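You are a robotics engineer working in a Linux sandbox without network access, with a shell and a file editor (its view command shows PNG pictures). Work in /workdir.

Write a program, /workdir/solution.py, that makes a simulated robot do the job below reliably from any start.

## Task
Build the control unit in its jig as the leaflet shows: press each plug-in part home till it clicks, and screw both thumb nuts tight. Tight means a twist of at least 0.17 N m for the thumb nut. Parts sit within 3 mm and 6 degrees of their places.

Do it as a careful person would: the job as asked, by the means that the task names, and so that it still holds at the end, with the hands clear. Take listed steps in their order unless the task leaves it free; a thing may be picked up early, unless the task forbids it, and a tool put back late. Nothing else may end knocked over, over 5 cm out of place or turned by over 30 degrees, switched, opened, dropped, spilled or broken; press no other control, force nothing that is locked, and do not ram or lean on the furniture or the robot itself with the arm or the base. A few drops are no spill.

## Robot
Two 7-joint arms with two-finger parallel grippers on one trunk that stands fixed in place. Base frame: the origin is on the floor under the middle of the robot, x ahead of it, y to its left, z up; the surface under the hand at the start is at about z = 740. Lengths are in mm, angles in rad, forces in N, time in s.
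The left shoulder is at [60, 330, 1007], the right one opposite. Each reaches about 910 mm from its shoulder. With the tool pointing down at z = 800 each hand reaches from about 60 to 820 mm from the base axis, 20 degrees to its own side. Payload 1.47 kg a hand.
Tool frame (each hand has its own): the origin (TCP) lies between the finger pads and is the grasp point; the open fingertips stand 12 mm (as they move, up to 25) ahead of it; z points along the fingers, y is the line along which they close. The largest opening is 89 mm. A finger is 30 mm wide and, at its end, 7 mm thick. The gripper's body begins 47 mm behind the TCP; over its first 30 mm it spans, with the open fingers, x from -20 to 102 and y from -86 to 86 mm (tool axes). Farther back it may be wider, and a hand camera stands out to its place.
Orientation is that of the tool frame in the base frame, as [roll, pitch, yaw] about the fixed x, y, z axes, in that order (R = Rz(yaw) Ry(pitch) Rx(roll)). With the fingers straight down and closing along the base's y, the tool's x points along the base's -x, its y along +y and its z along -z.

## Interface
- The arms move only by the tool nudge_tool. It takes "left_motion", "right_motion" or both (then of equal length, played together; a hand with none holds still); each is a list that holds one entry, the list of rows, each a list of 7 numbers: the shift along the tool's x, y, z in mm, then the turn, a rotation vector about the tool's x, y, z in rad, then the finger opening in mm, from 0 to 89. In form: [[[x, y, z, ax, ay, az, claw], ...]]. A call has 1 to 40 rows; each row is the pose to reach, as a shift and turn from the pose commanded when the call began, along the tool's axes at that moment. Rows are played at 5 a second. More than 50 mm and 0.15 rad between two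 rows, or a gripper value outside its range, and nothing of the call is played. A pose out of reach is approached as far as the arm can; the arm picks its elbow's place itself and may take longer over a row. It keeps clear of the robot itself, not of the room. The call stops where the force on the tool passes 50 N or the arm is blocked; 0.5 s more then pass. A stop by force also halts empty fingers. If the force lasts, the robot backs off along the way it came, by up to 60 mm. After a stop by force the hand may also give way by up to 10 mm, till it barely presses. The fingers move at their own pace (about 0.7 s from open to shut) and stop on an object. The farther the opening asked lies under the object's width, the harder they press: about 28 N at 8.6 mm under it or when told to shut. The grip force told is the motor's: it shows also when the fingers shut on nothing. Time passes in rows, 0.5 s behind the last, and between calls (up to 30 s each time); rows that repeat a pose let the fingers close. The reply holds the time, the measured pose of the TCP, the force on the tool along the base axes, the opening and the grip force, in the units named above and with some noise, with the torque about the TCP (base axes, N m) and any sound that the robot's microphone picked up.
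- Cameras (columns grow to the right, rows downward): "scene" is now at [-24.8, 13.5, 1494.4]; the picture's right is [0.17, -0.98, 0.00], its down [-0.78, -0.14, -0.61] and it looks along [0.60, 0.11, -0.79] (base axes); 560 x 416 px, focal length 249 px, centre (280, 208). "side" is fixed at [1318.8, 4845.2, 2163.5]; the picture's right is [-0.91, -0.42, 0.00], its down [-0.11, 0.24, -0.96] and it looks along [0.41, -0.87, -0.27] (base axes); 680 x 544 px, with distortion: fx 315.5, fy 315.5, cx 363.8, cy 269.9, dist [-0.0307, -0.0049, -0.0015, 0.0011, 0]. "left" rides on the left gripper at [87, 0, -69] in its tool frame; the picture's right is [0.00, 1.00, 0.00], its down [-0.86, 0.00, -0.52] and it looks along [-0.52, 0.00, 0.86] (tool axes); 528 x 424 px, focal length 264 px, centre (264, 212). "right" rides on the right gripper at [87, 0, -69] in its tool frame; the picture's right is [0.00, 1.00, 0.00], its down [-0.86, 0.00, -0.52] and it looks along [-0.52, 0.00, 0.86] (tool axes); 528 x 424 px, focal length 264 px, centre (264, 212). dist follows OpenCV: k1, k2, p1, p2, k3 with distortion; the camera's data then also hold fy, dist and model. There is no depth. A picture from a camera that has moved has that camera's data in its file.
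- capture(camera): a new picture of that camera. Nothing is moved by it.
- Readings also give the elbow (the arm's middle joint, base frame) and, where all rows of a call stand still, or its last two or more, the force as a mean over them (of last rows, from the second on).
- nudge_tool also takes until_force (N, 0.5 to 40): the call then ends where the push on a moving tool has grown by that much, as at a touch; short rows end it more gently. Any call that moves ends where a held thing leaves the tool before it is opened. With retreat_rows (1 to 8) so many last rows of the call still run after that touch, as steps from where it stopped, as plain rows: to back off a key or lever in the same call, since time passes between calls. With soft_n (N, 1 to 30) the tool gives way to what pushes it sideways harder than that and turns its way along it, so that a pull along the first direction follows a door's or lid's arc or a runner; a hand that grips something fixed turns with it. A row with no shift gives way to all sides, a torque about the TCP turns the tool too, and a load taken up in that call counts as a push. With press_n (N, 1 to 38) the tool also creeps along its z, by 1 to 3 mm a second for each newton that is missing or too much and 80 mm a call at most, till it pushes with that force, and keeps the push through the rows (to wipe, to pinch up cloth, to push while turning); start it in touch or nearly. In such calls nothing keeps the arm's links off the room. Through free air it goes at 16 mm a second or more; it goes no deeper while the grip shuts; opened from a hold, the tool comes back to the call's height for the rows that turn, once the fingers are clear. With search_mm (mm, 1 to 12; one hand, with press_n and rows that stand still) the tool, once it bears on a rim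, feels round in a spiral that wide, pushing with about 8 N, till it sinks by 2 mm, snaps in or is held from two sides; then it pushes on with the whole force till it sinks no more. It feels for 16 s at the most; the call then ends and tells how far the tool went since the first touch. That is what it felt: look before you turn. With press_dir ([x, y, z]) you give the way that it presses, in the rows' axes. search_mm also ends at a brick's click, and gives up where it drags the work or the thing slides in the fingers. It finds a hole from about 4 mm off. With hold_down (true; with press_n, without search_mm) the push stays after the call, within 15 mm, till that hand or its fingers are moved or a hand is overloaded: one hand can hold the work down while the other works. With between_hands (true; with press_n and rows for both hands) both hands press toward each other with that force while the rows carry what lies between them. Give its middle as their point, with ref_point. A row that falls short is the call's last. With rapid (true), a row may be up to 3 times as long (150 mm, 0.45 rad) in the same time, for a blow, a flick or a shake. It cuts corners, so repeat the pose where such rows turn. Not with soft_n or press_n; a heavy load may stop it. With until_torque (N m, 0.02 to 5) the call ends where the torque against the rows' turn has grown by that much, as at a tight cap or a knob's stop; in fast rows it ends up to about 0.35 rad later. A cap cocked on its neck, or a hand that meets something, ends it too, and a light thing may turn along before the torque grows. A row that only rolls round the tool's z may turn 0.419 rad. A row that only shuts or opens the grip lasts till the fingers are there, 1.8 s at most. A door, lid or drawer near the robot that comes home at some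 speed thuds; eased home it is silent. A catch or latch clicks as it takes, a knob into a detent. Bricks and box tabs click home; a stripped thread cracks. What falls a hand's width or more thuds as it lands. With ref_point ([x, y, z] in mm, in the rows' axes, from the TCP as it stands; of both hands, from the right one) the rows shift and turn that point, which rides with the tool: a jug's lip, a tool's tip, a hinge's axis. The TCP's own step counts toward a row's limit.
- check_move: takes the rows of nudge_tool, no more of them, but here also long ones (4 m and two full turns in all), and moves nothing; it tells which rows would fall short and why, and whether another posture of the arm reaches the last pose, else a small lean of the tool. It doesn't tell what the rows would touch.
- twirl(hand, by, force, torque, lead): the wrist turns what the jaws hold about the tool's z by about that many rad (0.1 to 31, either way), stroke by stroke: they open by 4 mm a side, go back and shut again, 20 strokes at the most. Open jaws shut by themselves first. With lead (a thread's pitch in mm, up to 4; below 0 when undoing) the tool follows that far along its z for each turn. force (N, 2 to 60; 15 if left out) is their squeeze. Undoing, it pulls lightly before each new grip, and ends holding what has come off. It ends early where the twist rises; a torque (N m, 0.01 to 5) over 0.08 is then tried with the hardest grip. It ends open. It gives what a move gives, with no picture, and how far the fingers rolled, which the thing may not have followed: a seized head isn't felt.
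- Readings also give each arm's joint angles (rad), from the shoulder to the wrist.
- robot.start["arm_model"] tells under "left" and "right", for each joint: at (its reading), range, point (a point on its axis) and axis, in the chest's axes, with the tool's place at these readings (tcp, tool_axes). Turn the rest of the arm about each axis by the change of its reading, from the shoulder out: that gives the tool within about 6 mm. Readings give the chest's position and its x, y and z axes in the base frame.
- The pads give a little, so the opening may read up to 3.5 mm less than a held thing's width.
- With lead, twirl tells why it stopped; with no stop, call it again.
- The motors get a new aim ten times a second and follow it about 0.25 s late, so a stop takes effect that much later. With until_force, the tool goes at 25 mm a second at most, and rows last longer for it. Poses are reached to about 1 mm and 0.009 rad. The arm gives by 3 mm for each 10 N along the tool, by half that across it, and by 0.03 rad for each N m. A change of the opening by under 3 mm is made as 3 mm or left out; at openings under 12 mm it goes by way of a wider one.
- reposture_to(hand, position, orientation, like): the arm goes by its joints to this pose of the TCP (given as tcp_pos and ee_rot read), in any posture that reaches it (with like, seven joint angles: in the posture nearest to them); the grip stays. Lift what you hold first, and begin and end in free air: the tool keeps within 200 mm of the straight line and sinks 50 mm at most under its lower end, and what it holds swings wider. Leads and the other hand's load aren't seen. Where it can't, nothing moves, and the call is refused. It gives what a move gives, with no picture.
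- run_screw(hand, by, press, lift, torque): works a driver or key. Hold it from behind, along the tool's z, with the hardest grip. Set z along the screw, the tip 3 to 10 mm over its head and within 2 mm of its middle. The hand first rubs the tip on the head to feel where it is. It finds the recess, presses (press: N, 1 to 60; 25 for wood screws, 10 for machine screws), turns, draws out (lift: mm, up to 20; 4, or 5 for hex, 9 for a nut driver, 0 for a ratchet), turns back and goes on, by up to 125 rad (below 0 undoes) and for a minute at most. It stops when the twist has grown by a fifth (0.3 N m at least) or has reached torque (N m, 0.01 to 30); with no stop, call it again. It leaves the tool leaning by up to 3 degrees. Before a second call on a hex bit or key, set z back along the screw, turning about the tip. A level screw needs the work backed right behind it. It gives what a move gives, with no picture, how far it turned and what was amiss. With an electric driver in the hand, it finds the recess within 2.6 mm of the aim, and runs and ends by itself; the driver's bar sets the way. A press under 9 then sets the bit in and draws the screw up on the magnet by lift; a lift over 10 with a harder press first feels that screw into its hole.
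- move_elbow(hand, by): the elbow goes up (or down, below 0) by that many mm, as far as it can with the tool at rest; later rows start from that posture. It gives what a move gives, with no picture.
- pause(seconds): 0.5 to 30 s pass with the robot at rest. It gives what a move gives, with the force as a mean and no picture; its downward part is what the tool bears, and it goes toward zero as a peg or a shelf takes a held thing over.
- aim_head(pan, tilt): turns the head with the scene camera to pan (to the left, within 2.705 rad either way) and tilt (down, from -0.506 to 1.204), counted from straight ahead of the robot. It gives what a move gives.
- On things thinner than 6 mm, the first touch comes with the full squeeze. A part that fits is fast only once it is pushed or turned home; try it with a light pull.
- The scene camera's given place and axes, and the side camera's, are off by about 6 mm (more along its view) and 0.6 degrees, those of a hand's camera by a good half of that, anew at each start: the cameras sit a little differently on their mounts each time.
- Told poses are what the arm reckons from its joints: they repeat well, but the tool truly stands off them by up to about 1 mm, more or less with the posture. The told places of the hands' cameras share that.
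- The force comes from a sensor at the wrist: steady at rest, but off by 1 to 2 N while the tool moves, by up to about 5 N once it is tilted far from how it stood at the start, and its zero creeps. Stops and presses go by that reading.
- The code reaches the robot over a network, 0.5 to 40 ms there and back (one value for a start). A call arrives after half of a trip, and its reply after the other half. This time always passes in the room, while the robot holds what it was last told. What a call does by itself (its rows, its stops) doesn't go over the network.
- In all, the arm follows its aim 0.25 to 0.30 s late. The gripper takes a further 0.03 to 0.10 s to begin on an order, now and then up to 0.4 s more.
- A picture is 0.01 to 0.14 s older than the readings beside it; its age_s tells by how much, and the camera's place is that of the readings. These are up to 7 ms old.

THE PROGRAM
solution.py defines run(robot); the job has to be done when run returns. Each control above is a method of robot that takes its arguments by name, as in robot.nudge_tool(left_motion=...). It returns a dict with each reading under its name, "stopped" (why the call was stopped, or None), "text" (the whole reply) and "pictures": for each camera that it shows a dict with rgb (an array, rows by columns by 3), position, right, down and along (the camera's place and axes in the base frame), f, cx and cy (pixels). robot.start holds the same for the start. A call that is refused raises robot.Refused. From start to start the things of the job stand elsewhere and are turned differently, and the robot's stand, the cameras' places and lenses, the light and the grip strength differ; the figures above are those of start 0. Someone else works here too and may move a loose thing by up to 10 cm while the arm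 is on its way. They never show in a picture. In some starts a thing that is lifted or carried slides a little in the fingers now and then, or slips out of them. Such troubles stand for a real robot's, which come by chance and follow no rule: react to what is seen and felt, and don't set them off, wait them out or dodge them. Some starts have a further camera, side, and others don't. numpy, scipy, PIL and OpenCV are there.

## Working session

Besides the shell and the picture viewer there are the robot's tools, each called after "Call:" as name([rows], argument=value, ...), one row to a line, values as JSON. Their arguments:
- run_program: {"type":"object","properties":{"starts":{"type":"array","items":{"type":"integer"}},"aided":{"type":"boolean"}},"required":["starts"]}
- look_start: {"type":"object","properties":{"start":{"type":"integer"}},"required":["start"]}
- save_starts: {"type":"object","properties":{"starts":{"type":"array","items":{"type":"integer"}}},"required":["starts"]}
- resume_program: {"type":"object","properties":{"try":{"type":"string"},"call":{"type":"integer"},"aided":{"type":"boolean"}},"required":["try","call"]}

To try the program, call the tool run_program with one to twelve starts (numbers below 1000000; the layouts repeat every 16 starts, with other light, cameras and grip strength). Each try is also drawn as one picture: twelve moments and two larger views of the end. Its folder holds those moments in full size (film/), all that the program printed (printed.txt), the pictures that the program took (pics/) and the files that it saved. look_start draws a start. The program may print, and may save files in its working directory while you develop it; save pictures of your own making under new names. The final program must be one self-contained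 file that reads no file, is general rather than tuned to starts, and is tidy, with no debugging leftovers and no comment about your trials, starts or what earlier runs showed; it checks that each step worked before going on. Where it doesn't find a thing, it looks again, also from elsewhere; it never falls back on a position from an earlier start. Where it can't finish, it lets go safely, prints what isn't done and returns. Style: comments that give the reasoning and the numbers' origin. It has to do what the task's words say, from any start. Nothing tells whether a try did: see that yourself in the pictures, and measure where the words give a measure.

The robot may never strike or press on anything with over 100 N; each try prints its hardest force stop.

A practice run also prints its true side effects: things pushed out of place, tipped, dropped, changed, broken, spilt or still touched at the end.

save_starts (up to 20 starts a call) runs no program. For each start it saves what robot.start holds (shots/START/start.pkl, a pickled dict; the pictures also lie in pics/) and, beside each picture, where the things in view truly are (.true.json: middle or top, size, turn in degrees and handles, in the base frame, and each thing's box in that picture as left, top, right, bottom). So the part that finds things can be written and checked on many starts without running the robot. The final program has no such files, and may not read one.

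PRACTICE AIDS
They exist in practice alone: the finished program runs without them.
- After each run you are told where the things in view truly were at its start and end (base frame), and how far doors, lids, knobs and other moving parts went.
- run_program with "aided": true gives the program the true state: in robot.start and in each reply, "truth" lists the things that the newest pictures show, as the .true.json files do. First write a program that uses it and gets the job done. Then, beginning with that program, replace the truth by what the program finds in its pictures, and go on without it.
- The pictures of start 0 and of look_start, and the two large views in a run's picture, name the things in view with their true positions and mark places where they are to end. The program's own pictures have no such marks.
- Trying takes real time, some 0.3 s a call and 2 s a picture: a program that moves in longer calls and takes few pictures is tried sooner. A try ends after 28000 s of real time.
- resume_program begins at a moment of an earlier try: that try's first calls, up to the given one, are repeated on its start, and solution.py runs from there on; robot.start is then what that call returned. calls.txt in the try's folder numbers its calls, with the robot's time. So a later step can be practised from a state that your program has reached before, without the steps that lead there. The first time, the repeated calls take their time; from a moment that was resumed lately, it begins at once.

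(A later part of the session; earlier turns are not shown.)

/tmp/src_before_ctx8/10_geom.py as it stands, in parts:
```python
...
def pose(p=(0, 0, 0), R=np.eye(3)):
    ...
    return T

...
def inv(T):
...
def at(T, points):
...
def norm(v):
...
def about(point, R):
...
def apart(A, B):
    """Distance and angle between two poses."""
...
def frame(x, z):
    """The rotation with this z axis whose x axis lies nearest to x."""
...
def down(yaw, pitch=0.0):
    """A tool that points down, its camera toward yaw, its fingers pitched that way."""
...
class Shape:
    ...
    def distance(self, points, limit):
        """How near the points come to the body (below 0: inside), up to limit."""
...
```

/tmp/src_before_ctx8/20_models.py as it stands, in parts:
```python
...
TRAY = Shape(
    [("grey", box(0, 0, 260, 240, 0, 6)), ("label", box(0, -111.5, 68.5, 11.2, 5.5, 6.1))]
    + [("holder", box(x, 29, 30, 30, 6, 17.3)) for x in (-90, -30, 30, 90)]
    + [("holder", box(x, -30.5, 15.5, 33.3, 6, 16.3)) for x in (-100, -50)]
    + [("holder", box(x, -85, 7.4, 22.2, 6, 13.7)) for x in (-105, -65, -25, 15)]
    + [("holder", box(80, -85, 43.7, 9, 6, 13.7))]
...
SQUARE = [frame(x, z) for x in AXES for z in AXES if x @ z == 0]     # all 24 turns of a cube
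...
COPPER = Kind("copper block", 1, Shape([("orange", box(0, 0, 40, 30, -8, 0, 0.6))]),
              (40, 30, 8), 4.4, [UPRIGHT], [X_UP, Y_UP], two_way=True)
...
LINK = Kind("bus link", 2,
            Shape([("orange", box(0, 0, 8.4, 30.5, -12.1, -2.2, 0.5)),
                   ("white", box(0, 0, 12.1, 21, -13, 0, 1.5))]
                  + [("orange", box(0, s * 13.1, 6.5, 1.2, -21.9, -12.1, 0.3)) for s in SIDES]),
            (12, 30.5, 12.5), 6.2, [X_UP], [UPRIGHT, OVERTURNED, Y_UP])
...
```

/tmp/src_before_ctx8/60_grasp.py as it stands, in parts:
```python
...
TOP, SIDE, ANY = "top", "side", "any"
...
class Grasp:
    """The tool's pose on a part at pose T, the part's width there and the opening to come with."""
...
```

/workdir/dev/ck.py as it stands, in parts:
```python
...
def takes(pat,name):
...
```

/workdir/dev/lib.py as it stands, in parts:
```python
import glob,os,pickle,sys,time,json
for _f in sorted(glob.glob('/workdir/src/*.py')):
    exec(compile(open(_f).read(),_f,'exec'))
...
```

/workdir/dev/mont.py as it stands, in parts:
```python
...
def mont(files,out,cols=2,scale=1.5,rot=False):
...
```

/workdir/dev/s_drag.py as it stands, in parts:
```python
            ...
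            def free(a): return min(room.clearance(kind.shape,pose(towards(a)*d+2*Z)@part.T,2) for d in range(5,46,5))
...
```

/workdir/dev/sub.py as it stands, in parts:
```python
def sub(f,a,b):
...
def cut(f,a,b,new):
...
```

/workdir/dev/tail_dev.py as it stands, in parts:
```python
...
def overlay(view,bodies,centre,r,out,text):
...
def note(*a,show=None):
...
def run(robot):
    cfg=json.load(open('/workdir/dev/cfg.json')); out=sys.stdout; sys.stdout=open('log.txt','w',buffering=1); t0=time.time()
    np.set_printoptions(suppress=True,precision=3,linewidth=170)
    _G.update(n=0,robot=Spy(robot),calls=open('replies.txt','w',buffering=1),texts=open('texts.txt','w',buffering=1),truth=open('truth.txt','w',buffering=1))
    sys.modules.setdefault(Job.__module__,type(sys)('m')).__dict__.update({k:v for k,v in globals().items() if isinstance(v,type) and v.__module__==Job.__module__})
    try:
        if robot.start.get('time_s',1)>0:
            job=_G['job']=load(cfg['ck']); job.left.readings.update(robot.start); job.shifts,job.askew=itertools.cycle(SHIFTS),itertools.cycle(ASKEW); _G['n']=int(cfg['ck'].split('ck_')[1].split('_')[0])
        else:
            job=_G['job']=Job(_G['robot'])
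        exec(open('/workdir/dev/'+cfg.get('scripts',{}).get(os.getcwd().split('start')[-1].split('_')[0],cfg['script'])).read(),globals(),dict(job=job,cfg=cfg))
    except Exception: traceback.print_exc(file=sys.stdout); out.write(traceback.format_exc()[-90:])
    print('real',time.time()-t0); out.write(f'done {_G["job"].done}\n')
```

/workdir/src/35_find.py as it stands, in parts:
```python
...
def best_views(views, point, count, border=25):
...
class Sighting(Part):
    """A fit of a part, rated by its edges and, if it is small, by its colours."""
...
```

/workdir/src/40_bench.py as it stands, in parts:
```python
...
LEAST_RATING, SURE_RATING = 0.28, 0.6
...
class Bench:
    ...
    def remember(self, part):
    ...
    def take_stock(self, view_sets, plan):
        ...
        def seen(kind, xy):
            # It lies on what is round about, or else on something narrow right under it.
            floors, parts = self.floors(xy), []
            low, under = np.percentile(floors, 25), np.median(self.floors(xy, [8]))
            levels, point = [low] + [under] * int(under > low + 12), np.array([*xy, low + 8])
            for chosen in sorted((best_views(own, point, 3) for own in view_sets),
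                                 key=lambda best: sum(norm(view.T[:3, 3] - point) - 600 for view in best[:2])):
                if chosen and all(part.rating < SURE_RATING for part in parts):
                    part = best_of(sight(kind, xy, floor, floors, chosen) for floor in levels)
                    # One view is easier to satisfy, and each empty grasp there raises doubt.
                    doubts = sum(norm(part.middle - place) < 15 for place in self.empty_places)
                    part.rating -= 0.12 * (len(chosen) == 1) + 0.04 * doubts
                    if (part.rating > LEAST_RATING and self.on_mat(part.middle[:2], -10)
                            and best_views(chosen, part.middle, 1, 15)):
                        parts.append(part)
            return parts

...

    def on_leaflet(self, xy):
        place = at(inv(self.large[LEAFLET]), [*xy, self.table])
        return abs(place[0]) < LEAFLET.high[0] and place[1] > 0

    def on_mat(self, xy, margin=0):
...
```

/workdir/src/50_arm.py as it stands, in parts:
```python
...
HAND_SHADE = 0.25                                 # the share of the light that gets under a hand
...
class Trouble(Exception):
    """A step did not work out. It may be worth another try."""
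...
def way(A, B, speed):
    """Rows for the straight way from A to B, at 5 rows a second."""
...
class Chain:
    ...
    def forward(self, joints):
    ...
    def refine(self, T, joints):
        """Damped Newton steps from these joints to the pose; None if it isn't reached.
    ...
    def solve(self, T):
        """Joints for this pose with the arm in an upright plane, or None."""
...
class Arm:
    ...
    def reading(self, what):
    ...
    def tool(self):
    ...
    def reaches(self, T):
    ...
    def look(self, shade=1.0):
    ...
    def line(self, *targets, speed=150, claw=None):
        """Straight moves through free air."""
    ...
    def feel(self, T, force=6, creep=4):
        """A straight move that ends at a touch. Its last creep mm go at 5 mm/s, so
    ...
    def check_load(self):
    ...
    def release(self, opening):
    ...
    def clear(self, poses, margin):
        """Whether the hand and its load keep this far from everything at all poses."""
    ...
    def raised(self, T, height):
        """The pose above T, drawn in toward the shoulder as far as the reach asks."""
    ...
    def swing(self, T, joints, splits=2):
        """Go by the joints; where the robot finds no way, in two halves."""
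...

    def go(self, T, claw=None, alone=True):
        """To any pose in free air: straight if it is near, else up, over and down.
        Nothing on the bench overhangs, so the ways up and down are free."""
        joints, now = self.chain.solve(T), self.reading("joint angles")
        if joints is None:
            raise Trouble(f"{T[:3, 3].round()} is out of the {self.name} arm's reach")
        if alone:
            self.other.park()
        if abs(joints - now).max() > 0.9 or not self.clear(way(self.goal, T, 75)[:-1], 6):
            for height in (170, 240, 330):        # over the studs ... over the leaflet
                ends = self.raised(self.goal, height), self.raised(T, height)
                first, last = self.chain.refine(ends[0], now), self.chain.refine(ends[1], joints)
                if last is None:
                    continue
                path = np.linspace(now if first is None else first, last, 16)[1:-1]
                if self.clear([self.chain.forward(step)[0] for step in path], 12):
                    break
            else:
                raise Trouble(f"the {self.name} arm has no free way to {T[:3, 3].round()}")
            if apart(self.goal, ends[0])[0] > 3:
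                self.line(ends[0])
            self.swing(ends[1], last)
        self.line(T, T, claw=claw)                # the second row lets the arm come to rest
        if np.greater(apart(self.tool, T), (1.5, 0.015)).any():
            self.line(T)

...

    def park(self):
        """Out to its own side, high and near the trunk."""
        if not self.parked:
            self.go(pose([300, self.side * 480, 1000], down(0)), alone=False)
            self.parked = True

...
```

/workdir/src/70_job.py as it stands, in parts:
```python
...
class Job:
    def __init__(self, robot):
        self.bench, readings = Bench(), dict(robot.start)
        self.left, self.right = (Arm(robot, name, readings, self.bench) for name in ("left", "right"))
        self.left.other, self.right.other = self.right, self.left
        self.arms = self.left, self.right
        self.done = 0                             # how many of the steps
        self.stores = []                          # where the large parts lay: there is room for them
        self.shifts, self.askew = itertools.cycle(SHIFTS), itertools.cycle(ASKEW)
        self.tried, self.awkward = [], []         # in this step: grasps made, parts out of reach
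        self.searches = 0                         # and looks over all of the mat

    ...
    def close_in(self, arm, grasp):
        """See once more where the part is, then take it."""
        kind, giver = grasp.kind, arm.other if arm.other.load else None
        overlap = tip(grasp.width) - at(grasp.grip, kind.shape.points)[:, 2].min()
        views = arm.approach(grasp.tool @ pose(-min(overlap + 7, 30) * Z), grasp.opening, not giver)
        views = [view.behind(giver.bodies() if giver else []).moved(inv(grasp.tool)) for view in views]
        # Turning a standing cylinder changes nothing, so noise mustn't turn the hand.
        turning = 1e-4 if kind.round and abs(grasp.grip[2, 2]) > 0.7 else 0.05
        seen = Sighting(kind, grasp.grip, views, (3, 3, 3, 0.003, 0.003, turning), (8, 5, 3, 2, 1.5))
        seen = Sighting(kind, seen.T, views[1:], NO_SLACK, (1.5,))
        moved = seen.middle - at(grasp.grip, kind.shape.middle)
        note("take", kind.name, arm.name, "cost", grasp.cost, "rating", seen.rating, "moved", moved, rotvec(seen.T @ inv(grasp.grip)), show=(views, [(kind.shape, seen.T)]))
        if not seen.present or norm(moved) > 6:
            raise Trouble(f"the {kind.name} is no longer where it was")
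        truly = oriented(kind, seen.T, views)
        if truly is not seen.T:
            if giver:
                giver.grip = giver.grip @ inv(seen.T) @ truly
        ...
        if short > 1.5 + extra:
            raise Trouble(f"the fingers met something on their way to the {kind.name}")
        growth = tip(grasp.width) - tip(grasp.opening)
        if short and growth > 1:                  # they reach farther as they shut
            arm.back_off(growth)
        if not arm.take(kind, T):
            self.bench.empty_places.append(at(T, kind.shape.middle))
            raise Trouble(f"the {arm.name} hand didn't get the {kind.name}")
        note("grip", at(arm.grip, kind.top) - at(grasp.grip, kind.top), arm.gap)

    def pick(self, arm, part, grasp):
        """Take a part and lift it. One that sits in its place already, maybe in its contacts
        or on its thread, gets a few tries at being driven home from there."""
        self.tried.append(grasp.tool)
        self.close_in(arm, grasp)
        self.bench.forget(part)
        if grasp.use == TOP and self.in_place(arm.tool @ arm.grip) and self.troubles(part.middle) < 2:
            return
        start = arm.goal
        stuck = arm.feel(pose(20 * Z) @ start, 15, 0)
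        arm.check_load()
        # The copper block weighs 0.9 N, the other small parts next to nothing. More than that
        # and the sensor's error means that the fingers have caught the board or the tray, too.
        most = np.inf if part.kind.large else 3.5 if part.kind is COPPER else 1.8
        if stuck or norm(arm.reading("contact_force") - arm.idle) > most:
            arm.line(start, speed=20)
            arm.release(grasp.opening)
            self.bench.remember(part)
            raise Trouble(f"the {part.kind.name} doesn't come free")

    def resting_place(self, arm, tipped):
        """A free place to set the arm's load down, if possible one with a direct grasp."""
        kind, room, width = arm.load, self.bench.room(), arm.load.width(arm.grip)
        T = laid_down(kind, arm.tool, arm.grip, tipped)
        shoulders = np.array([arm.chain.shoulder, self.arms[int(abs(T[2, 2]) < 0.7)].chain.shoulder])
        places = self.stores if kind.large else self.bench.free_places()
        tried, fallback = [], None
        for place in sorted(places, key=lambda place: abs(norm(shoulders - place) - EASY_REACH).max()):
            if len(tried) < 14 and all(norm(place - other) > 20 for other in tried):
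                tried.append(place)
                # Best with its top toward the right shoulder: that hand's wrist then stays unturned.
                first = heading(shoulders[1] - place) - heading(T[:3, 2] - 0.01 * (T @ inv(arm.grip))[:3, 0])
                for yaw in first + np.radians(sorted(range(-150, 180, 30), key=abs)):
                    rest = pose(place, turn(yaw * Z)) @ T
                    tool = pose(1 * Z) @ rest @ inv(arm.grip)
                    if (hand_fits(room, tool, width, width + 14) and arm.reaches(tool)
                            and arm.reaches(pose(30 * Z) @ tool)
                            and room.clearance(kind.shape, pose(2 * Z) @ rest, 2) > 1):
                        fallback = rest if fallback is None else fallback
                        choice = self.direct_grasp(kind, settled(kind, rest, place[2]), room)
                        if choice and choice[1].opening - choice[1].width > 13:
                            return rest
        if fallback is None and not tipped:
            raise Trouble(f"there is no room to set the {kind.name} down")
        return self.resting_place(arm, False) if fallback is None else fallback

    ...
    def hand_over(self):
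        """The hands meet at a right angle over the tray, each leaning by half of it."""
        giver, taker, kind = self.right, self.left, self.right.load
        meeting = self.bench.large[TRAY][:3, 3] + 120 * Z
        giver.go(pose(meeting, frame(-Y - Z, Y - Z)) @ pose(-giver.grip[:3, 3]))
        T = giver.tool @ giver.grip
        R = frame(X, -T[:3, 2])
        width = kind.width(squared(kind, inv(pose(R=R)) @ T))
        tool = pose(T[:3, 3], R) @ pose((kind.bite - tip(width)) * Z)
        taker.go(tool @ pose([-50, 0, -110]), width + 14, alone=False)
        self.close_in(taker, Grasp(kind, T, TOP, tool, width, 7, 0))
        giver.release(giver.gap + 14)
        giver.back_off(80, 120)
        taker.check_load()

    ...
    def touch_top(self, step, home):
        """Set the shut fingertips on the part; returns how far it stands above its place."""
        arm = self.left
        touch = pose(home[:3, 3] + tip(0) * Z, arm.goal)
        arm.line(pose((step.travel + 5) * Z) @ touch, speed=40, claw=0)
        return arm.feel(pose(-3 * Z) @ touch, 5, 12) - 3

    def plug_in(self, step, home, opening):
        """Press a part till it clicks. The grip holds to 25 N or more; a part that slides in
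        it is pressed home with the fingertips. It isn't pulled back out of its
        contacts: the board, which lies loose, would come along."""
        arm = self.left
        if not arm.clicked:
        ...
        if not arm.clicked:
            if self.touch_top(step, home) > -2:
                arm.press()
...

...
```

```bash
cd /workdir
cat > /tmp/e5.py <<'EOF'
import sys; sys.path.insert(0,'/workdir/dev')
from sub import *
V,F,B,A,J=('/workdir/src/'+f for f in('30_vision.py','35_find.py','40_bench.py','50_arm.py','70_job.py'))
sub(J,"""        return arm.feel(pose(-3 * Z) @ touch, 5, 12) - 3""","""        return arm.feel(pose(-9 * Z) @ touch, 4, 18) - 9      # the arm yields 3 mm before it feels""")
sub(J,"""            if self.touch_top(step, home) > -2:""","""            if self.touch_top(step, home) > -4:""")
cut(J,"        start = arm.goal\n        stuck =","    def resting_place",'''        # The copper block weighs 0.9 N, the other small parts next to nothing. More than that and
        # the sensor's error means that something else comes along. The board and the case lie
        # loose, so this is first checked while they would still drop back into their places.
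        start, most = arm.goal, np.inf if part.kind.large else 3.5 if part.kind is COPPER else 2
        for rise in (7, 20):
            stuck = arm.feel(pose(rise * Z) @ start, 15, 0)
            arm.check_load()
            note("lifted", rise, arm.reading("contact_force") - arm.idle)
            if stuck or (arm.idle - arm.reading("contact_force"))[2] > most:
                arm.line(start, speed=20)
                arm.release(grasp.opening)
                self.bench.remember(part)
                raise Trouble(f"the {part.kind.name} doesn't come free")

''')
sub(B,"""                    if (part.rating > LEAST_RATING and self.on_mat(part.middle[:2], -10)
                            and best_views(chosen, part.middle, 1, 15)):""","""                    if (part.rating > LEAST_RATING and self.on_mat(part.middle[:2], -10)
                            and best_views(chosen, part.middle, 1, 15) and not self.in_fitted(part)):""")
sub(B,"""    def on_leaflet(self, xy):""","""    def in_fitted(self, part):
        return any(shape.distance(at(inv(T), [part.middle]), 1) < 0 for shape, T in self.fitted)

    def on_leaflet(self, xy):""")
cut(A,"    def go(self, T","    def park(self):",'''    def routes(self, T, joints, heights):
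        """For each height: the poses there above the tool and above T, and the joints for them."""
        now = self.reading("joint angles")
        for height in heights:
            start, end = self.raised(self.goal, height), self.raised(T, height)
            first, last = self.chain.refine(start, now), self.chain.refine(end, joints)
            if last is not None:
                yield start, end, now if first is None else first, last

    def carry(self, T, joints):
        """Take the load to above T, straight, slowly and no higher than need be, so that it
        won't bounce far if it falls. The tool turns as it would on the joints' own way.
        Returns whether there was such a way."""
        # From 80 mm on the fingertips pass over any loose part, even one that wasn't seen.
        for start, end, first, last in self.routes(T, joints, range(80, 180, 15)):
            count = int(max(apart(start, end)[0] / 24, abs(last - first).max() / 0.1)) + 2
            steps = np.linspace(first, last, count)[1:-1]
            path = [pose(point, self.chain.forward(step)[0])
                    for point, step in zip(np.linspace(start[:3, 3], end[:3, 3], count)[1:-1], steps)]
            if self.clear(path, 12) and all(self.chain.refine(*pair) is not None for pair in zip(path, steps)):
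                self.line(start, start, *path, end)
                note("carried", end[2, 3] - 740, count, apart(self.tool, end)[0], self.reading("joint angles") - last)
                return apart(self.tool, end)[0] < 5
        return False

    def vault(self, T, joints):
        """Swing to above T: over the studs or, if need be, over the leaflet."""
        for start, end, first, last in self.routes(T, joints, (170, 240, 330)):
            if self.clear([self.chain.forward(step)[0] for step in np.linspace(first, last, 16)[1:-1]], 12):
                if apart(self.goal, start)[0] > 3:
                    self.line(start)
                return self.swing(end, last)
        raise Trouble(f"the {self.name} arm has no free way to {T[:3, 3].round()}")

    def go(self, T, claw=None, alone=True):
        """To any pose in free air: straight if it is near, else up, over and down.
        Nothing on the bench overhangs, so the ways up and down are free."""
        joints = self.chain.solve(T)
        if joints is None:
            raise Trouble(f"{T[:3, 3].round()} is out of the {self.name} arm's reach")
        if alone:
            self.other.park()
        far = abs(joints - self.reading("joint angles")).max() > 0.9
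        if (far or not self.clear(way(self.goal, T, 75)[:-1], 6)) and not (self.load and self.carry(T, joints)):
            self.vault(T, joints)
        self.line(T, T, claw=claw)                # the second row lets the arm come to rest
        if np.greater(apart(self.tool, T), (1.5, 0.015)).any():
            self.line(T)

    def approach(self, T, claw=None, alone=True):
        """Come to T from the side, with one picture there and one at T. The arm's posture
        is nearly the same in both, so they tell well where things are from the tool."""
        aboves, sides = [T @ pose(-35 * Z)], [-50 * X, 55 * Y, -55 * Y]
        if self.load:                             # it stays low, and makes no detour
            aboves = [pose(rise * Z) @ T for rise in (10, 22, 35)]
            sides.sort(key=lambda side: norm(at(T, side) - self.tool[:3, 3]))
        for side, above in itertools.product(sides + [0 * X], aboves):
            aside = above @ pose(side)
            if self.reaches(aside) and self.clear(way(above, aside, 60), 12 if self.load else 8):
                break
        self.go(aside, claw, alone)
        first = self.look(HAND_SHADE)
        self.line(above, T, T, speed=100)
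        self.idle = self.reading("contact_force")
        return [first, self.look(HAND_SHADE)]

''')
sub(J,"""        meeting = self.bench.large[TRAY][:3, 3] + 120 * Z
        giver.go(pose(meeting, frame(-Y - Z, Y - Z)) @ pose(-giver.grip[:3, 3]))
""","""        offer = pose(self.bench.large[TRAY][:3, 3], frame(-Y - Z, Y - Z)) @ pose(-giver.grip[:3, 3])
        height = next((height for height in (80, 95, 110) if giver.clear([pose(height * Z) @ offer], 15)), 125)
        giver.go(pose(height * Z) @ offer)
""")
sub(J,"The hands meet at a right angle over the tray,","The hands meet at a right angle low over the tray,")
EOF
python /tmp/e5.py; dev/build.sh dev; dev/sq 020_start84 700 930; dev/tt 020_start84 720 930 link | cut -c1-110 | head -30; dev/sq 020_start84 1060 1320
```

```text
706l c0 r0.59 f0.0@103.43 pressed -1.22 True 744l c2.98 r0.39 f0.0@11.91 pressed -8.52 False !it isn't home 782r c4.03 r0.67 f0.0@29.89 795l c0 r0.59 f0.0@102.45 pressed -3.5 True 830l c1.07 r0.69 f0.0@0.35 !bus link slipped out of the left hand 842l c1.07 r0.68 f0.0@-0.05 SET 864r c3.69 r0.76 f0.0@-2.13 876l c0 r0.51 f0.0@104.67 !left hand didn't get the bus link SET 898r c3.69 r0.49 f0.0@4.21 910l c0 r0.56 f0.0@103.71 
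734 ('bus link', [537, -84, 752], -118.0, 90) ('bus link', [731, 95, 746], -39.0, 90)
749 ('bus link', [517, 155, 831], -90.0, 64) ('bus link', [731, 95, 746], -39.0, 90)
751 ('bus link', [518, 105, 795], -90.0, 64) ('bus link', [731, 95, 746], -39.0, 90)
772 ('bus link', [517, 104, 778], 0.0, 90) ('bus link', [731, 95, 746], -39.0, 90)
793 ('bus link', [550, -157, 852], -90.0, 45) ('bus link', [731, 95, 746], -39.0, 90)
806 ('bus link', [468, 108, 829], -90.0, 0) ('bus link', [731, 95, 746], -39.0, 90)
808 ('bus link', [519, 109, 795], -90.0, 0) ('bus link', [731, 95, 746], -39.0, 90)
824 ('bus link', [517, 109, 774], -90.0, 0) ('bus link', [731, 95, 746], -39.0, 90)
836 ('bus link', [517, 109, 774], -90.0, 0) ('bus link', [731, 95, 746], -35.0, 90)
857 ('bus link', [517, 109, 774], -90.0, 0) ('bus link', [426, 17, 746], 44.0, 90)
874 ('bus link', [517, 109, 774], -90.0, 0) ('bus link', [549, -156, 852], -91.0, 45)
892 ('bus link', [517, 109, 774], -90.0, 0) ('bus link', [512, -255, 752], 9.0, 90)
908 ('bus link', [517, 109, 774], -90.0, 0) ('bus link', [550, -156, 852], -90.0, 45)
921 ('bus link', [517, 109, 774], -90.0, 0) ('bus link', [469, 72, 828], -90.0, 1)
923 ('bus link', [517, 109, 774], -90.0, 0) ('bus link', [519, 73, 793], -90.0, 1)
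twirled [-1.1 0.3 -5.8] 0.72 TQ nut height -0.76 1077l c2.2 r0.83 f0.0@4.21 SET !left arm stopped: stopped in row 4 (left hand): the held thing left the tool 1091l c3.12 r0.5 f0.0@0.07 SET 1112l c3.19 r0.77 f0.0@1.58 SET 1135l c2.8 r0.67 f0.0@0.43 SET 1156l c2.81 r0.77 f0.0@0.15 SET !thumb nut doesn't come to lie well 1177l c2.81 r0.54 f0.0@-0.12 SET 1198l c2.85 r0.51 f0.0@0.23 SET 1222l c3.51 r0.44 f0.0@1.42 SET 1243l c2.14 r0.81 f0.0@2.75 SET !thumb nut doesn't come to lie well 1262l c1.35 r0.6 f0.0@5.6 twirled [-0.6 1.1 -1.9] 19.02 twirled [-0.7 0.9 -3.1] 15.36 twirled [-1. 0.8 -3.3] 3.25 TQ twirled [-0.6 0.4 0. ] 6.53 TQ twirled [-0.3 0.3 -0.2] 0.02 TQ nut height -3.0 !it isn't home 1300l c1.35 r0.82 f0.0@72.71 twirled [-0. 0.2 -0. ] 0.37 TQ nut height -1.06 real 3505.238510131836 
```

```bash
cd /workdir && dev/sq 020_start89 860 1010; dev/tt 020_start89 860 1000 link | cut -c1-110 | head; dev/sq 020_start90 850 990; grep -h "held bus link" runs/0{18,20}_start*/log.txt | sed -E 's/.*link \[([^]]*)\].*/\1/' | awk '{m=0;for(i=1;i<=NF;i++)if($i>m)m=$i; printf "%s ",m}'; echo; python dev/mont.py v/m.png 6 0.7 0 runs/020_start84/v/0{744,830,876}_take?.png runs/020_start89/v/0884_take?.png runs/020_start90/v/088[0-9]_take?.png runs/020_start84/v/0751_base0.png; W=110 dev/rp 020_start84 877 880;  W=110 dev/rp 020_start90 884 888
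```

```text
872r c3.69 r0.78 f0.0@-1.2 884l c0 r0.5 !bus link is no longer where it was SET 901r c3.69 r0.78 f0.0@-0.79 913l c0 r0.47 !bus link is no longer where it was SET 930r c3.72 r0.75 f0.0@-1.51 942l c0 r0.5 !bus link is no longer where it was SET 959r c3.72 r0.8 f0.0@-1.01 971l c0 r0.5 !bus link is no longer where it was SET 988r c3.72 r0.71 f0.0@-0.74 1000l c0 r0.54 f0.0@100.59 
866 ('bus link', [502, -286, 746], 5.0, 90) ('bus link', [517, 159, 774], -90.0, 0)
882 ('bus link', [550, -105, 851], -90.0, 45) ('bus link', [517, 159, 774], -90.0, 0)
895 ('bus link', [504, -287, 746], 6.0, 90) ('bus link', [517, 159, 774], -90.0, 0)
911 ('bus link', [549, -106, 851], -90.0, 45) ('bus link', [517, 159, 774], -90.0, 0)
924 ('bus link', [503, -286, 746], -25.0, 90) ('bus link', [517, 159, 774], -90.0, 0)
940 ('bus link', [549, -106, 851], -90.0, 45) ('bus link', [517, 159, 774], -90.0, 0)
953 ('bus link', [503, -286, 746], -24.0, 90) ('bus link', [517, 159, 774], -90.0, 0)
969 ('bus link', [550, -106, 851], -90.0, 45) ('bus link', [517, 159, 774], -90.0, 0)
982 ('bus link', [504, -287, 746], 36.0, 90) ('bus link', [517, 159, 774], -90.0, 0)
998 ('bus link', [549, -105, 851], -89.0, 45) ('bus link', [517, 159, 774], -90.0, 0)
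851r c7.28 r0.89 f0.0@0.65 SET 871r c3.72 r0.81 f0.0@-0.36 883l c0 r0.57 f0.0@101.91 !left hand didn't get the bus link SET 904r c3.72 r0.73 f0.58@-0.43 917l c0 r0.51 f0.0@102.54 !left hand didn't get the bus link SET 942l c2.23 r0.8 f0.0@1.91 SET 964r c5.22 r0.91 f0.0@-0.37 SET 986r c3.79 r0.69 f0.0@-0.22 
1.7 1.3 0.4 0 1.2 0.1 0 0.7 1.1 4.3 3.2 2.1 2.3 0.3 0.8 3. 2.7 0.1 1.7 2.3 2.7 3.3 3.4 3.4 2.7 1.3 0 1. 6.9 3.2 1.5 4.2 3.4 1.4 2.2 7.3 0.5 0 1.1 0 
877 t=1286.7 left 1 p=[549.8,-127.7,881.4] F=[1.1,0.3,1.7] gap=26.0 g=0.1
878 t=1288.2 left 5 {uf: 6} p=[550.4,-132.7,876.3] F=[1.4,0.2,1.7] gap=26.0 g=0.0
879 t=1289.3 left 1 p=[550.9,-131.4,877.0] F=[1.8,2.4,3.6] gap=2.0 g=0.0
880 t=1290.3 left 1 p=[549.8,-132.7,876.1] F=[1.4,0.3,1.6] gap=26.0 g=0.1
884 t=1333.0 left 6 {uf: 6} p=[600.4,-132.2,873.6] F=[0.4,-1.6,-0.4] gap=26.5 g=0.1
885 t=1334.2 left 1 p=[600.8,-131.7,874.3] F=[0.7,-0.2,1.3] gap=2.7 g=0.0
886 t=1335.1 left 1 p=[599.6,-132.3,873.6] F=[0.4,-1.7,-0.5] gap=26.1 g=0.0
887 t=1338.1 left 12 {uf: 20} p=[599.8,-89.3,915.7] F=[0.4,-1.8,-0.5] gap=26.1 g=0.0
888 t=1341.1 right 12 {uf: 20} p=[600.1,-220.5,898.5] F=[-0.1,-0.1,0.4] gap=30.8 g=27.1
```

View /workdir/v/m.png

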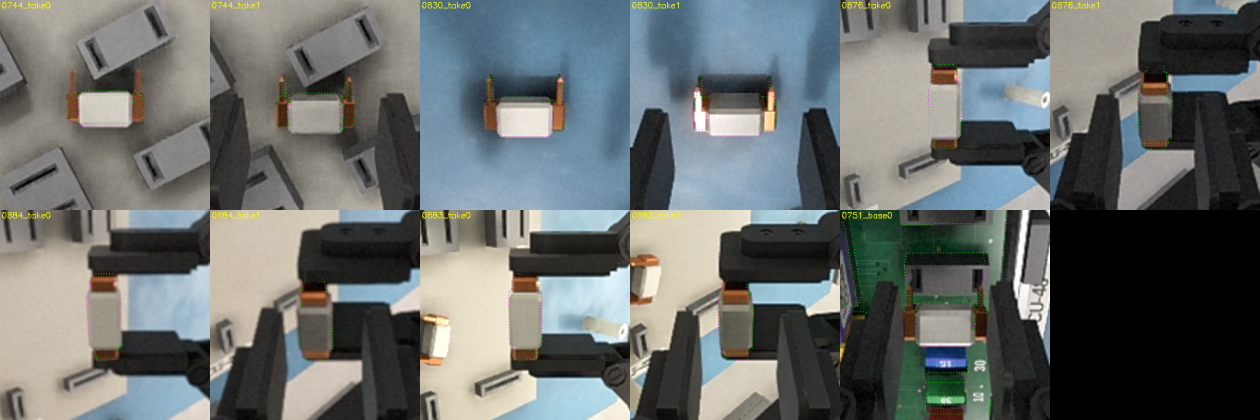

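```bash
cd /workdir && for s in 84 89 90 85 108; do echo "== $s"; grep -E "take .* left cost 0 " runs/020_start$s/log.txt | sed -E 's/\[([0-9]+)\] take ([a-z]+ )?([a-z]{3})[a-z]* left cost 0 rating ([0-9.]+) moved \[([^]]*)\].*/\3 \4 (\5)/; s/ +/ /g' | tr '\n' ';'; echo; done; for s in 84 89 90 85; do grep -E "take .* right cost" runs/020_start$s/log.txt | grep link| sed -E 's/\[([0-9]+)\] take ([a-z]+ )?([a-z]{3})[a-z]* right cost [0-9.]+ rating ([0-9.]+) moved \[([^]]*)\].*/\3 \4 (\5)/; s/ +/ /g' | tr '\n' ';'; echo; done; W=110 dev/rp 020_start84 864 868; W=110 dev/rp 020_start90 871 875
```

```text
== 84
mod 0.8 (-2.4 -0.8 -0.1);cap 0.56 (-2.3 1.1 -2.7);cap 0.51 (-3.1 0.7 -2. );rel 1.01 (-2.1 -0.1 -3.2);rel 0.94 (-2.2 -0.1 -1.9);rel 0.95 (-3. 0.7 -3. );rel 0.97 (-2.4 0.2 -1.8);rel 0.97 (-2.1 -0. -2.1);fus 0.66 (-1.8 -1.1 -1.7);fus 0.55 (-2.7 -0.4 -2.5);fus 0.31 (-3. 0.1 -1.9);fus 0.59 (-2.8 -0.6 -1.2);lin 0.59 (-2.6 -0.7 -2.7);lin 0.51 (-1.4 -0.6 -5.7);lin 0.56 (-1.7 -0.5 -3.7);
== 89
mod 0.63 (-3.2 -4. -0.3);cap 0.38 (-1.4 -1.9 -3. );cap 0.37 (-2.4 -2.2 -1.5);rel 0.82 (-1.5 -2.4 -2.3);rel 0.83 (-1.8 -2. -3. );rel 0.85 (-1.4 -1.4 -2.5);rel 0.84 (-1.7 -2.8 -2.8);fus 0.43 (-2.2 -2.8 -2.1);fus 0.34 (-2.1 -3.8 -2.7);fus 0.11 (-1.9 -4. -2.7);fus 0.33 (-1.7 -3. -2. );lin 0.51 (-1.4 -2.9 -4.9);lin 0.5 (-0.9 -3.2 -5.2);lin 0.47 (-0.9 -3.2 -5.7);lin 0.5 (-0.3 -2.9 -5.4);lin 0.5 (-0.4 -3.5 -5.1);lin 0.54 (-2. -3.8 -3.8);
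== 90
mod 0.81 (-1.8 -0.7 2.2);cap 0.28 (-1.4 -0.9 -0.9);cap 0.5 (-1.3 0.8 0.8);rel 0.84 (-1.5 -2.6 2.6);rel 0.97 (-1. 0.2 0.5);rel 0.89 (-1.1 0.2 1.4);rel 0.86 (-1.3 -2.3 0.4);fus 0.62 (-1.3 -3.3 3.2);fus 0.52 (-1.4 -0.8 0.4);fus 0.32 (-1. -0.4 0.1);fus 0.51 (-1.3 -1.1 0.5);lin 0.57 (-0. -1.1 -3.3);lin 0.51 (-0.3 -0.1 -2.5);lin 0.58 (-1.8 -0.7 1.7);lin 0.52 (-0.7 -1.6 -2.3);
== 85
mod 0.85 (-0. -1.6 -1.9);cap 0.67 ( 0.2 -0.4 -2.7);cap 0.68 ( 0.7 -1. -2.6);rel 0.96 ( 0.2 -1.2 -2.7);rel 1.0 ( 0.6 0.2 -2.7);rel 0.92 ( 0.3 -0.7 -2.7);rel 0.97 ( 0.2 -0.7 -3. );fus 0.74 ( 0.8 -0.2 -3. );fus 0.74 ( 0.6 -1.6 -2.9);fus 0.39 (-0. -2.1 -2.3);fus 0.59 ( 0.6 -3.7 1.2);lin 0.61 ( 0.8 -4.2 -1.6);lin 0.65 (-0.3 -0.8 -1.3);lin 0.68 ( 0.3 -1.1 -1.8);spa 0.94 ( 0.3 -0.6 -1.4);
== 108
mod 0.69 ( 0.6 -1.5 -2.3);cap 0.53 ( 1. -0.2 -1.8);cap 0.6 ( 1.2 -0.8 -2.1);rel 0.88 ( 1.4 -0.8 -2.7);rel 0.93 ( 0.6 -1.1 -1.7);rel 0.8 ( 0.9 -3.4 -1.7);rel 0.9 ( 0.9 -4.3 -2.8);fus 0.8 ( 0.1 -0.6 -1.5);fus 0.68 ( 1.2 -1.6 -2.2);fus 0.44 ( 1.2 -1.7 -1.7);fus 0.68 ( 0.5 -0.9 -1.3);lin 0.64 ( 0.5 -1.7 -2.2);lin 0.68 ( 1.1 -2.5 -2.6);
lin 0.67 ( 0.1 -2.2 0.6);lin 0.76 ( 0.2 -0.1 -0.5);lin 0.49 ( 0. 0.4 -0.6);
lin 0.82 (-0.8 -1. -1.4);lin 0.54 ( 0.3 0.5 -0.3);lin 0.78 ( 0. -0.5 -0.9);lin 0.78 ( 0.1 0.2 -1.2);lin 0.75 (-0.2 -0.8 -0.9);lin 0.8 ( 0.4 -0.8 -1.2);lin 0.71 ( 0.5 -0.5 -1.4);
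lin 0.89 ( 3. -0.4 -1.5);lin 0.81 (-0. -0.7 -1.8);lin 0.73 (-0.4 -0.3 -2.3);lin 0.91 ( 1.3 -1.6 -0.3);lin 0.69 (-0.2 -0.6 -2. );lin 0.43 (-0.6 -0.3 -2. );
lin 0.87 (-1.8 0.6 1. );lin 0.85 (-0.2 0.7 -1.6);lin 0.7 (-0.7 -0.8 -1.4);lin 0.68 (-0.6 0.3 -1.4);
865 t=1271.9 right 10 {uf: 4} p=[434.1,24.7,763.7] F=[-0.8,-0.4,-0.6] gap=44.0 g=0.0
866 t=1273.1 right 1 p=[434.1,25.4,764.8] F=[-1.5,0.3,2.3] gap=30.8 g=27.7
867 t=1274.6 right 5 {uf: 15} p=[433.5,24.9,784.1] F=[-0.7,-0.4,-0.8] gap=30.8 g=27.9
868 t=1276.2 right 5 p=[432.8,24.6,911.5] F=[-0.7,-0.3,-1.0] gap=30.8 g=27.9
872 t=1317.3 right 10 {uf: 4} p=[513.3,-325.6,765.0] F=[-0.6,0.6,-0.4] gap=44.5 g=0.0
873 t=1318.3 right 1 p=[513.6,-325.3,766.2] F=[-0.3,1.4,1.9] gap=30.8 g=26.7
874 t=1319.9 right 5 {uf: 15} p=[513.6,-325.4,785.1] F=[-0.5,0.6,-0.8] gap=30.8 g=27.0
875 t=1321.5 right 5 p=[513.3,-325.2,910.5] F=[-0.4,0.6,-1.2] gap=30.8 g=26.4
```

```bash
cd /workdir && cat > dev/ho.py <<'EOF'
from ck import *
def handovers(pat,name):
    for d in sorted(glob.glob('/workdir/runs/'+pat)):
        log=open(d+'/log.txt').read(); run=os.path.basename(d)
        M={int(m[1]):(m[2],np.array(m[3].split(),float),np.array(m[4].split(),float)) for m in re.finditer(r'\[(\d+)\] take (.*) left cost 0 rating \S+ moved \[([^]]*)\] \[([^]]*)\]',log)}
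        med=np.median([v[1] for v in M.values() if 'link' not in v[0]],0)
        for r,n,k,c,T,views in takes(run,name):
            if n in M:
                T0=pose(med-M[n][1])@T; T0=about(at(T0,k.shape.middle),SQUARE[int(np.argmax([np.trace(R.T@T0[:3,:3]) for R in SQUARE]))]@T0[:3,:3].T)@T0
                for v in views: v.shade=HAND_SHADE
                yield r,n,k,T0,T,views
EOF
cat > /tmp/t3.py <<'EOF'
import sys; sys.path.insert(0,'/workdir/dev')
from ho import *
rows=[]; ims=[]
for pat in ('020*','018*'):
  for r,n,k,T0,T,views in handovers(pat,'link'):
    o=[(T-T0)[2,3]]
    for sl,re_,cr in (((3,3,3,.003,.003,.05),(8,5,3,2,1.5),False),((3,3,3,.003,.003,.05),(8,5,3,2,1.5),True),((1,3,.3,.003,.003,.05),(8,5,3,2,1.5),False),((1,3,.3,.003,.003,.05),(8,5,3,2,1.5),True),((1,3,1,.003,.003,.05),(5,3,2,1.5),True)):
        S=Sighting(k,T0,views,sl,re_,cr); o.append((S.T-T0)[2,3])
    rows.append(o)
    if abs(o[0])>2: print(r,n,np.array(o)); ims+=[overlay(v,[(k.shape,TT)],at(T,k.shape.middle),45,300) for v in views for TT in (T0,T)]
rows=np.array(rows); print(len(rows),rows.mean(0),rows.std(0),rows.min(0),rows.max(0)); mont(ims[:12],'/workdir/v/a.png',4,1)
EOF
python /tmp/t3.py
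```

```text
80 774 [-3.05 -3.21 -3.23 -0.05 -0.05 -1.27]
80 880 [-3.05 -3.15 -3.15 -0.08 -0.08 -0.44]
84 876 [-3.75 -1.74 -1.7  -0.1  -0.14 -0.79]
86 789 [-2.8  -2.87 -2.84 -0.06 -0.06 -1.1 ]
86 834 [-2.3  -2.34 -2.34 -0.03 -0.03 -0.19]
89 822 [-2.4  -2.47 -2.4  -0.02 -0.03 -1.13]
89 884 [-2.7  -2.83 -2.25 -0.03 -0.03 -0.28]
89 913 [-3.2  -3.34 -3.34 -0.06 -0.07 -0.74]
89 942 [-2.9  -2.87 -2.08 -0.01 -0.   -0.84]
89 971 [-2.6  -2.73 -2.71 -0.01 -0.   -0.34]
90 883 [-3.8  -3.75 -3.75 -0.12 -0.12 -0.67]
90 917 [-3.   -2.77 -2.77  0.    0.    0.03]
90 1083 [-2.8  -2.68 -2.78 -0.07 -0.07 -0.33]
56 815 [-2.9  -2.91 -2.92 -0.01 -0.01 -0.03]
56 862 [-2.4  -2.39 -2.39 -0.07 -0.04 -0.88]
57 811 [-2.7  -2.76 -2.76 -0.07 -0.07 -0.41]
57 890 [-2.4  -2.52 -2.53 -0.06 -0.06 -1.27]
58 1135 [-2.65 -2.7  -2.7   0.03  0.03  0.12]
58 1170 [-3.25 -3.28 -3.29 -0.05 -0.05 -0.74]
58 1219 [-3.25 -3.26 -3.26 -0.04 -0.04 -0.28]
58 1266 [-3.15 -3.18 -3.18 -0.05 -0.05 -0.42]
59 1206 [-2.15 -2.31 -2.28 -0.02 -0.02 -0.98]
62 964 [-2.5   0.61  0.66  0.01  0.01  0.27]
63 865 [-3.   -3.08 -3.09 -0.06 -0.05 -0.84]
63 895 [-3.6  -3.6  -3.62 -0.05 -0.05 -0.72]
63 924 [-3.3  -3.35 -3.35 -0.04 -0.05 -0.84]
63 978 [-3.2  -3.28 -3.24 -0.09 -0.09 -0.45]
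63 1053 [-2.5  -2.42 -2.33 -0.    0.01 -0.91]
69 860 [-2.5  -2.61 -2.61 -0.01 -0.01 -0.13]
69 961 [-3.   -2.98 -2.98 -0.05 -0.05 -0.58]
53 [-1.72 -1.75 -1.72 -0.03 -0.03 -0.36] [1.55 1.52 1.51 0.05 0.05 0.51] [-3.8  -3.75 -3.75 -0.15 -0.15 -1.27] [1.4  1.37 1.37 0.09 0.09 0.81]
```

View /workdir/v/a.png

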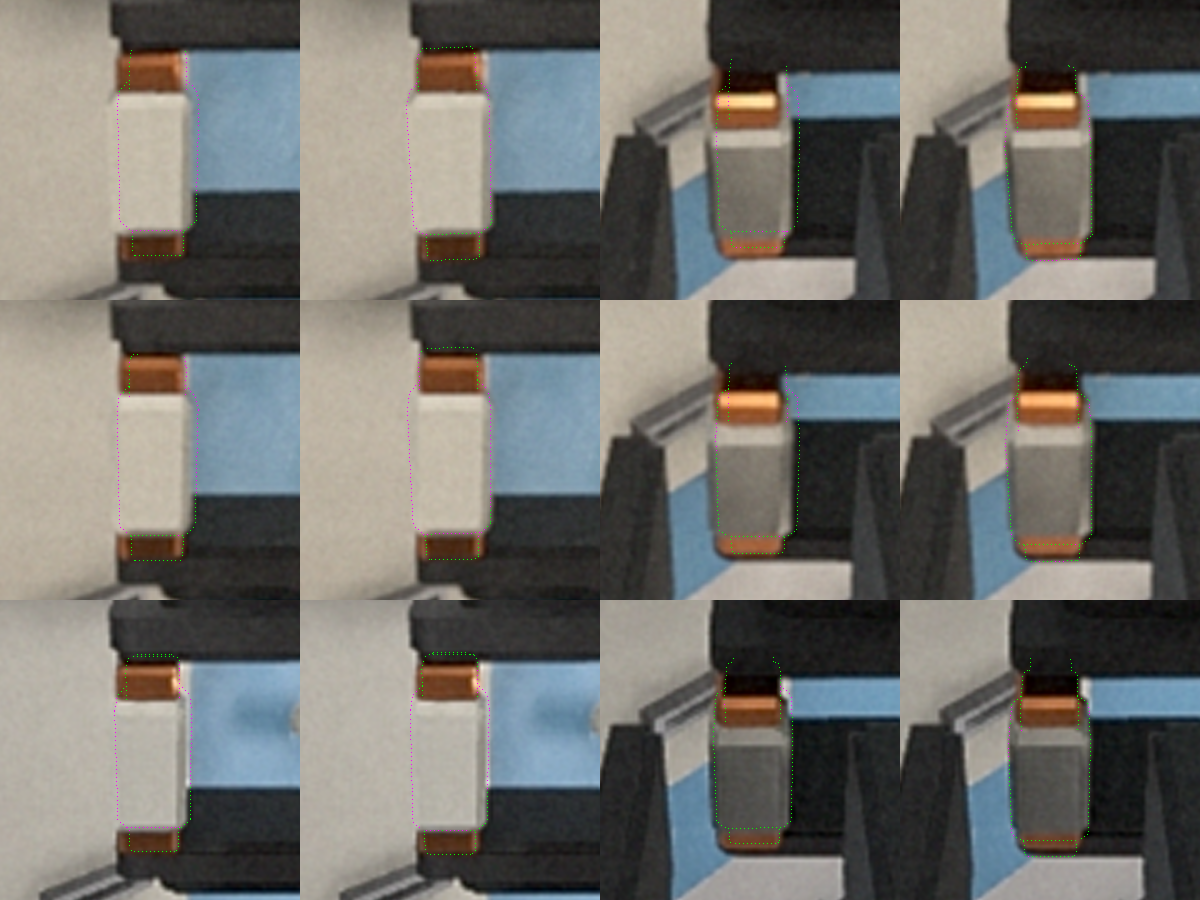

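```bash
cd /workdir && cat > /tmp/e6.py <<'EOF'
import sys; sys.path.insert(0,'/workdir/dev')
from sub import *
V,F,B,A,J=('/workdir/src/'+f for f in('30_vision.py','35_find.py','40_bench.py','50_arm.py','70_job.py'))
sub(J,'''"""See once more where the part is, then take it."""''','''"""See once more where the part is, then take it. Returns how far off it was."""''')
sub(J,"""        seen = Sighting(kind, grasp.grip, views, (3, 3, 3, 0.003, 0.003, turning), (8, 5, 3, 2, 1.5))
""","""        depth = 0.5 if giver and kind is LINK else 3      # with its legs hidden, that hardly shows
        seen = Sighting(kind, grasp.grip, views, (3, 3, depth, 0.003, 0.003, turning), (8, 5, 3, 2, 1.5))
""")
sub(J,"""        note("grip", at(arm.grip, kind.top) - at(grasp.grip, kind.top), arm.gap)
""","""        note("grip", at(arm.grip, kind.top) - at(grasp.grip, kind.top), arm.gap)
        return grasp.tool[:3, :3] @ moved
""")
sub(J,"""        T = giver.tool @ giver.grip
""","""        offset = np.median(self.offsets or [0 * Z], 0)
        T = pose(offset) @ giver.tool @ giver.grip
""")
sub(J,"""        self.close_in(taker, Grasp(kind, T, TOP, tool, width, 7, 0))
""","""        self.offsets.append(offset + self.close_in(taker, Grasp(kind, T, TOP, tool, width, 7, 0)))
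""")
sub(J,"""        self.shifts, self.askew = itertools""","""        self.offsets = []                         # how the arms' reckonings differed at each hand-over
        self.shifts, self.askew = itertools""")
EOF
python /tmp/e6.py; dev/build.sh dev; grep -H "held bus link" runs/020_start*/log.txt | sed -E 's/runs.020_start//; s/.log.txt//; s/ +/ /g' | cut -c1-120; cat dev/ins.py; python dev/ins.py 020 | tail -20; python dev/mont.py v/m.png 4 0.55 0 $(grep -H "held bus link" runs/020_start8[02345]/log.txt | sed -E 's/log.txt:\[([0-9]+)\].*/v\/0\1_base0.png/' | head -8)
```

```text
108:[824] held bus link [ 2.3 2.2 0.1 -0.6 -1. -0.6] [-0.1 -0. 0.2] [-0. 0.006 -0. ]
108:[872] held bus link [ 2.7 2.3 0.6 -0.8 -0.5 -0.3] [-0.2 0. 0.3] [-0. 0.01 -0. ]
80:[787] held bus link [ 3.3 3.1 0.1 1. 0. -0.2] [ 0.1 -0. 2.4] [-0. 0.008 0. ]
80:[893] held bus link [ 3.4 3.1 1.9 0.7 0.4 -0.4] [-0. -0. 1.6] [-0. 0.017 -0. ]
82:[828] held bus link [3.4 3.4 1.6 1.4 0.8 0.3] [0. 0. 1.3] [0. 0.007 0. ]
82:[877] held bus link [ 2.7 2.5 1.5 0.1 0.3 -0.2] [-0. -0. 0.1] [-0. 0.005 0. ]
83:[792] held bus link [ 1.3 1.1 -0.3 -1.3 -1.5 -1.9] [ 0. -0. 0.6] [-0. -0.001 -0. ]
83:[838] held bus link [-0. -0.2 -1.6 -2.2 -1.8 -3. ] [0.1 0. 2.1] [0. 0.004 0. ]
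83:[878] held bus link [ 1. 0.9 -0.4 -1.3 -1.4 -2.1] [-0. -0. 1.] [-0. 0.005 0. ]
84:[751] held bus link [6.9 6.7 4.6 3.6 4.5 1.9] [0.1 0. 0.7] [ 0. -0.006 0. ]
84:[808] held bus link [ 3.2 2.9 1.4 0.2 -0.1 -0. ] [-0.1 -0. 0.2] [-0. 0.009 -0. ]
84:[923] held bus link [ 1.4 1.5 -0.3 -0.8 -1.2 -1.4] [-0.3 -0. 1.7] [-0. 0.014 0. ]
85:[877] held bus link [4.2 4.1 2.1 1.7 0.4 0.5] [0.2 0. 1.6] [ 0. -0.003 0. ]
85:[924] held bus link [ 3.4 3.4 1.4 -0.3 1.4 -0.6] [-0.1 0. -0.3] [0. 0. 0.]
86:[801] held bus link [ 1.4 1.3 -0.1 -0.7 -1.1 -1.6] [ 0.1 -0. 1.2] [0. 0.004 0. ]
87:[767] held bus link [ 2.2 2.1 0.3 -1.3 -1.2 -1.1] [-0. -0. 0.1] [-0. 0.001 0. ]
87:[793] held bus link [7.3 7.1 4.7 3.4 2.4 2.3] [ 0.2 -0. 0.1] [-0. 0.002 0. ]
89:[835] held bus link [ 0.5 0.4 -0.9 -2.4 -2. -2.6] [0.1 0. 1.1] [0. 0.004 0. ]
89:[1013] held bus link [ 0. -0. -1.5 -2.8 -2. -2.8] [-0.1 0. 0.9] [-0. 0.012 0. ]
90:[1011] held bus link [ 1.1 1. -0.8 -1.8 -1.5 -2.1] [-0.2 -0. 0. ] [0. 0.018 0. ]
90:[1096] held bus link [-0. -0. -1.4 -2.1 -1.9 -2.6] [-0.1 0. 1.7] [0. 0.001 0. ]
import re,glob,sys,collections
T=collections.defaultdict(list)
for d in sorted(glob.glob(f'/workdir/runs/{sys.argv[1]}_start*')):
    s='';k=None;n=0
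    for l in open(d+'/log.txt'):
        m=re.match(r'\[\d+\] held (.*?) \[',l)
        if m: k=m[1]; s=d[-2:]+':'
        m=re.match(r'\[\d+\] lowered \[(.*)\]',l)
        if m: s+=m[1].split()[2]; f=0
        m=re.match(r'\[\d+\] bear (\d+) (\{.*\})',l)
        if m:
            if 'search' in m[2]: s+='S'
            elif m[1]=='1':
                if f: s+=f'/{f}'
                f=0
            else: f=m[1]
        if ' after ' in l or 'go down' in l: T[k].append(s+'!'*('go down' in l))
        if "isn't home" in l: T[k][-1]+='!'
for k,v in T.items(): print(k,' '.join(v))Traceback (most recent call last):
  File "/workdir/dev/ins.py", line 18, in <module>
    if "isn't home" in l: T[k][-1]+='!'
                          ~~~~^^^^
IndexError: list index out of range
```

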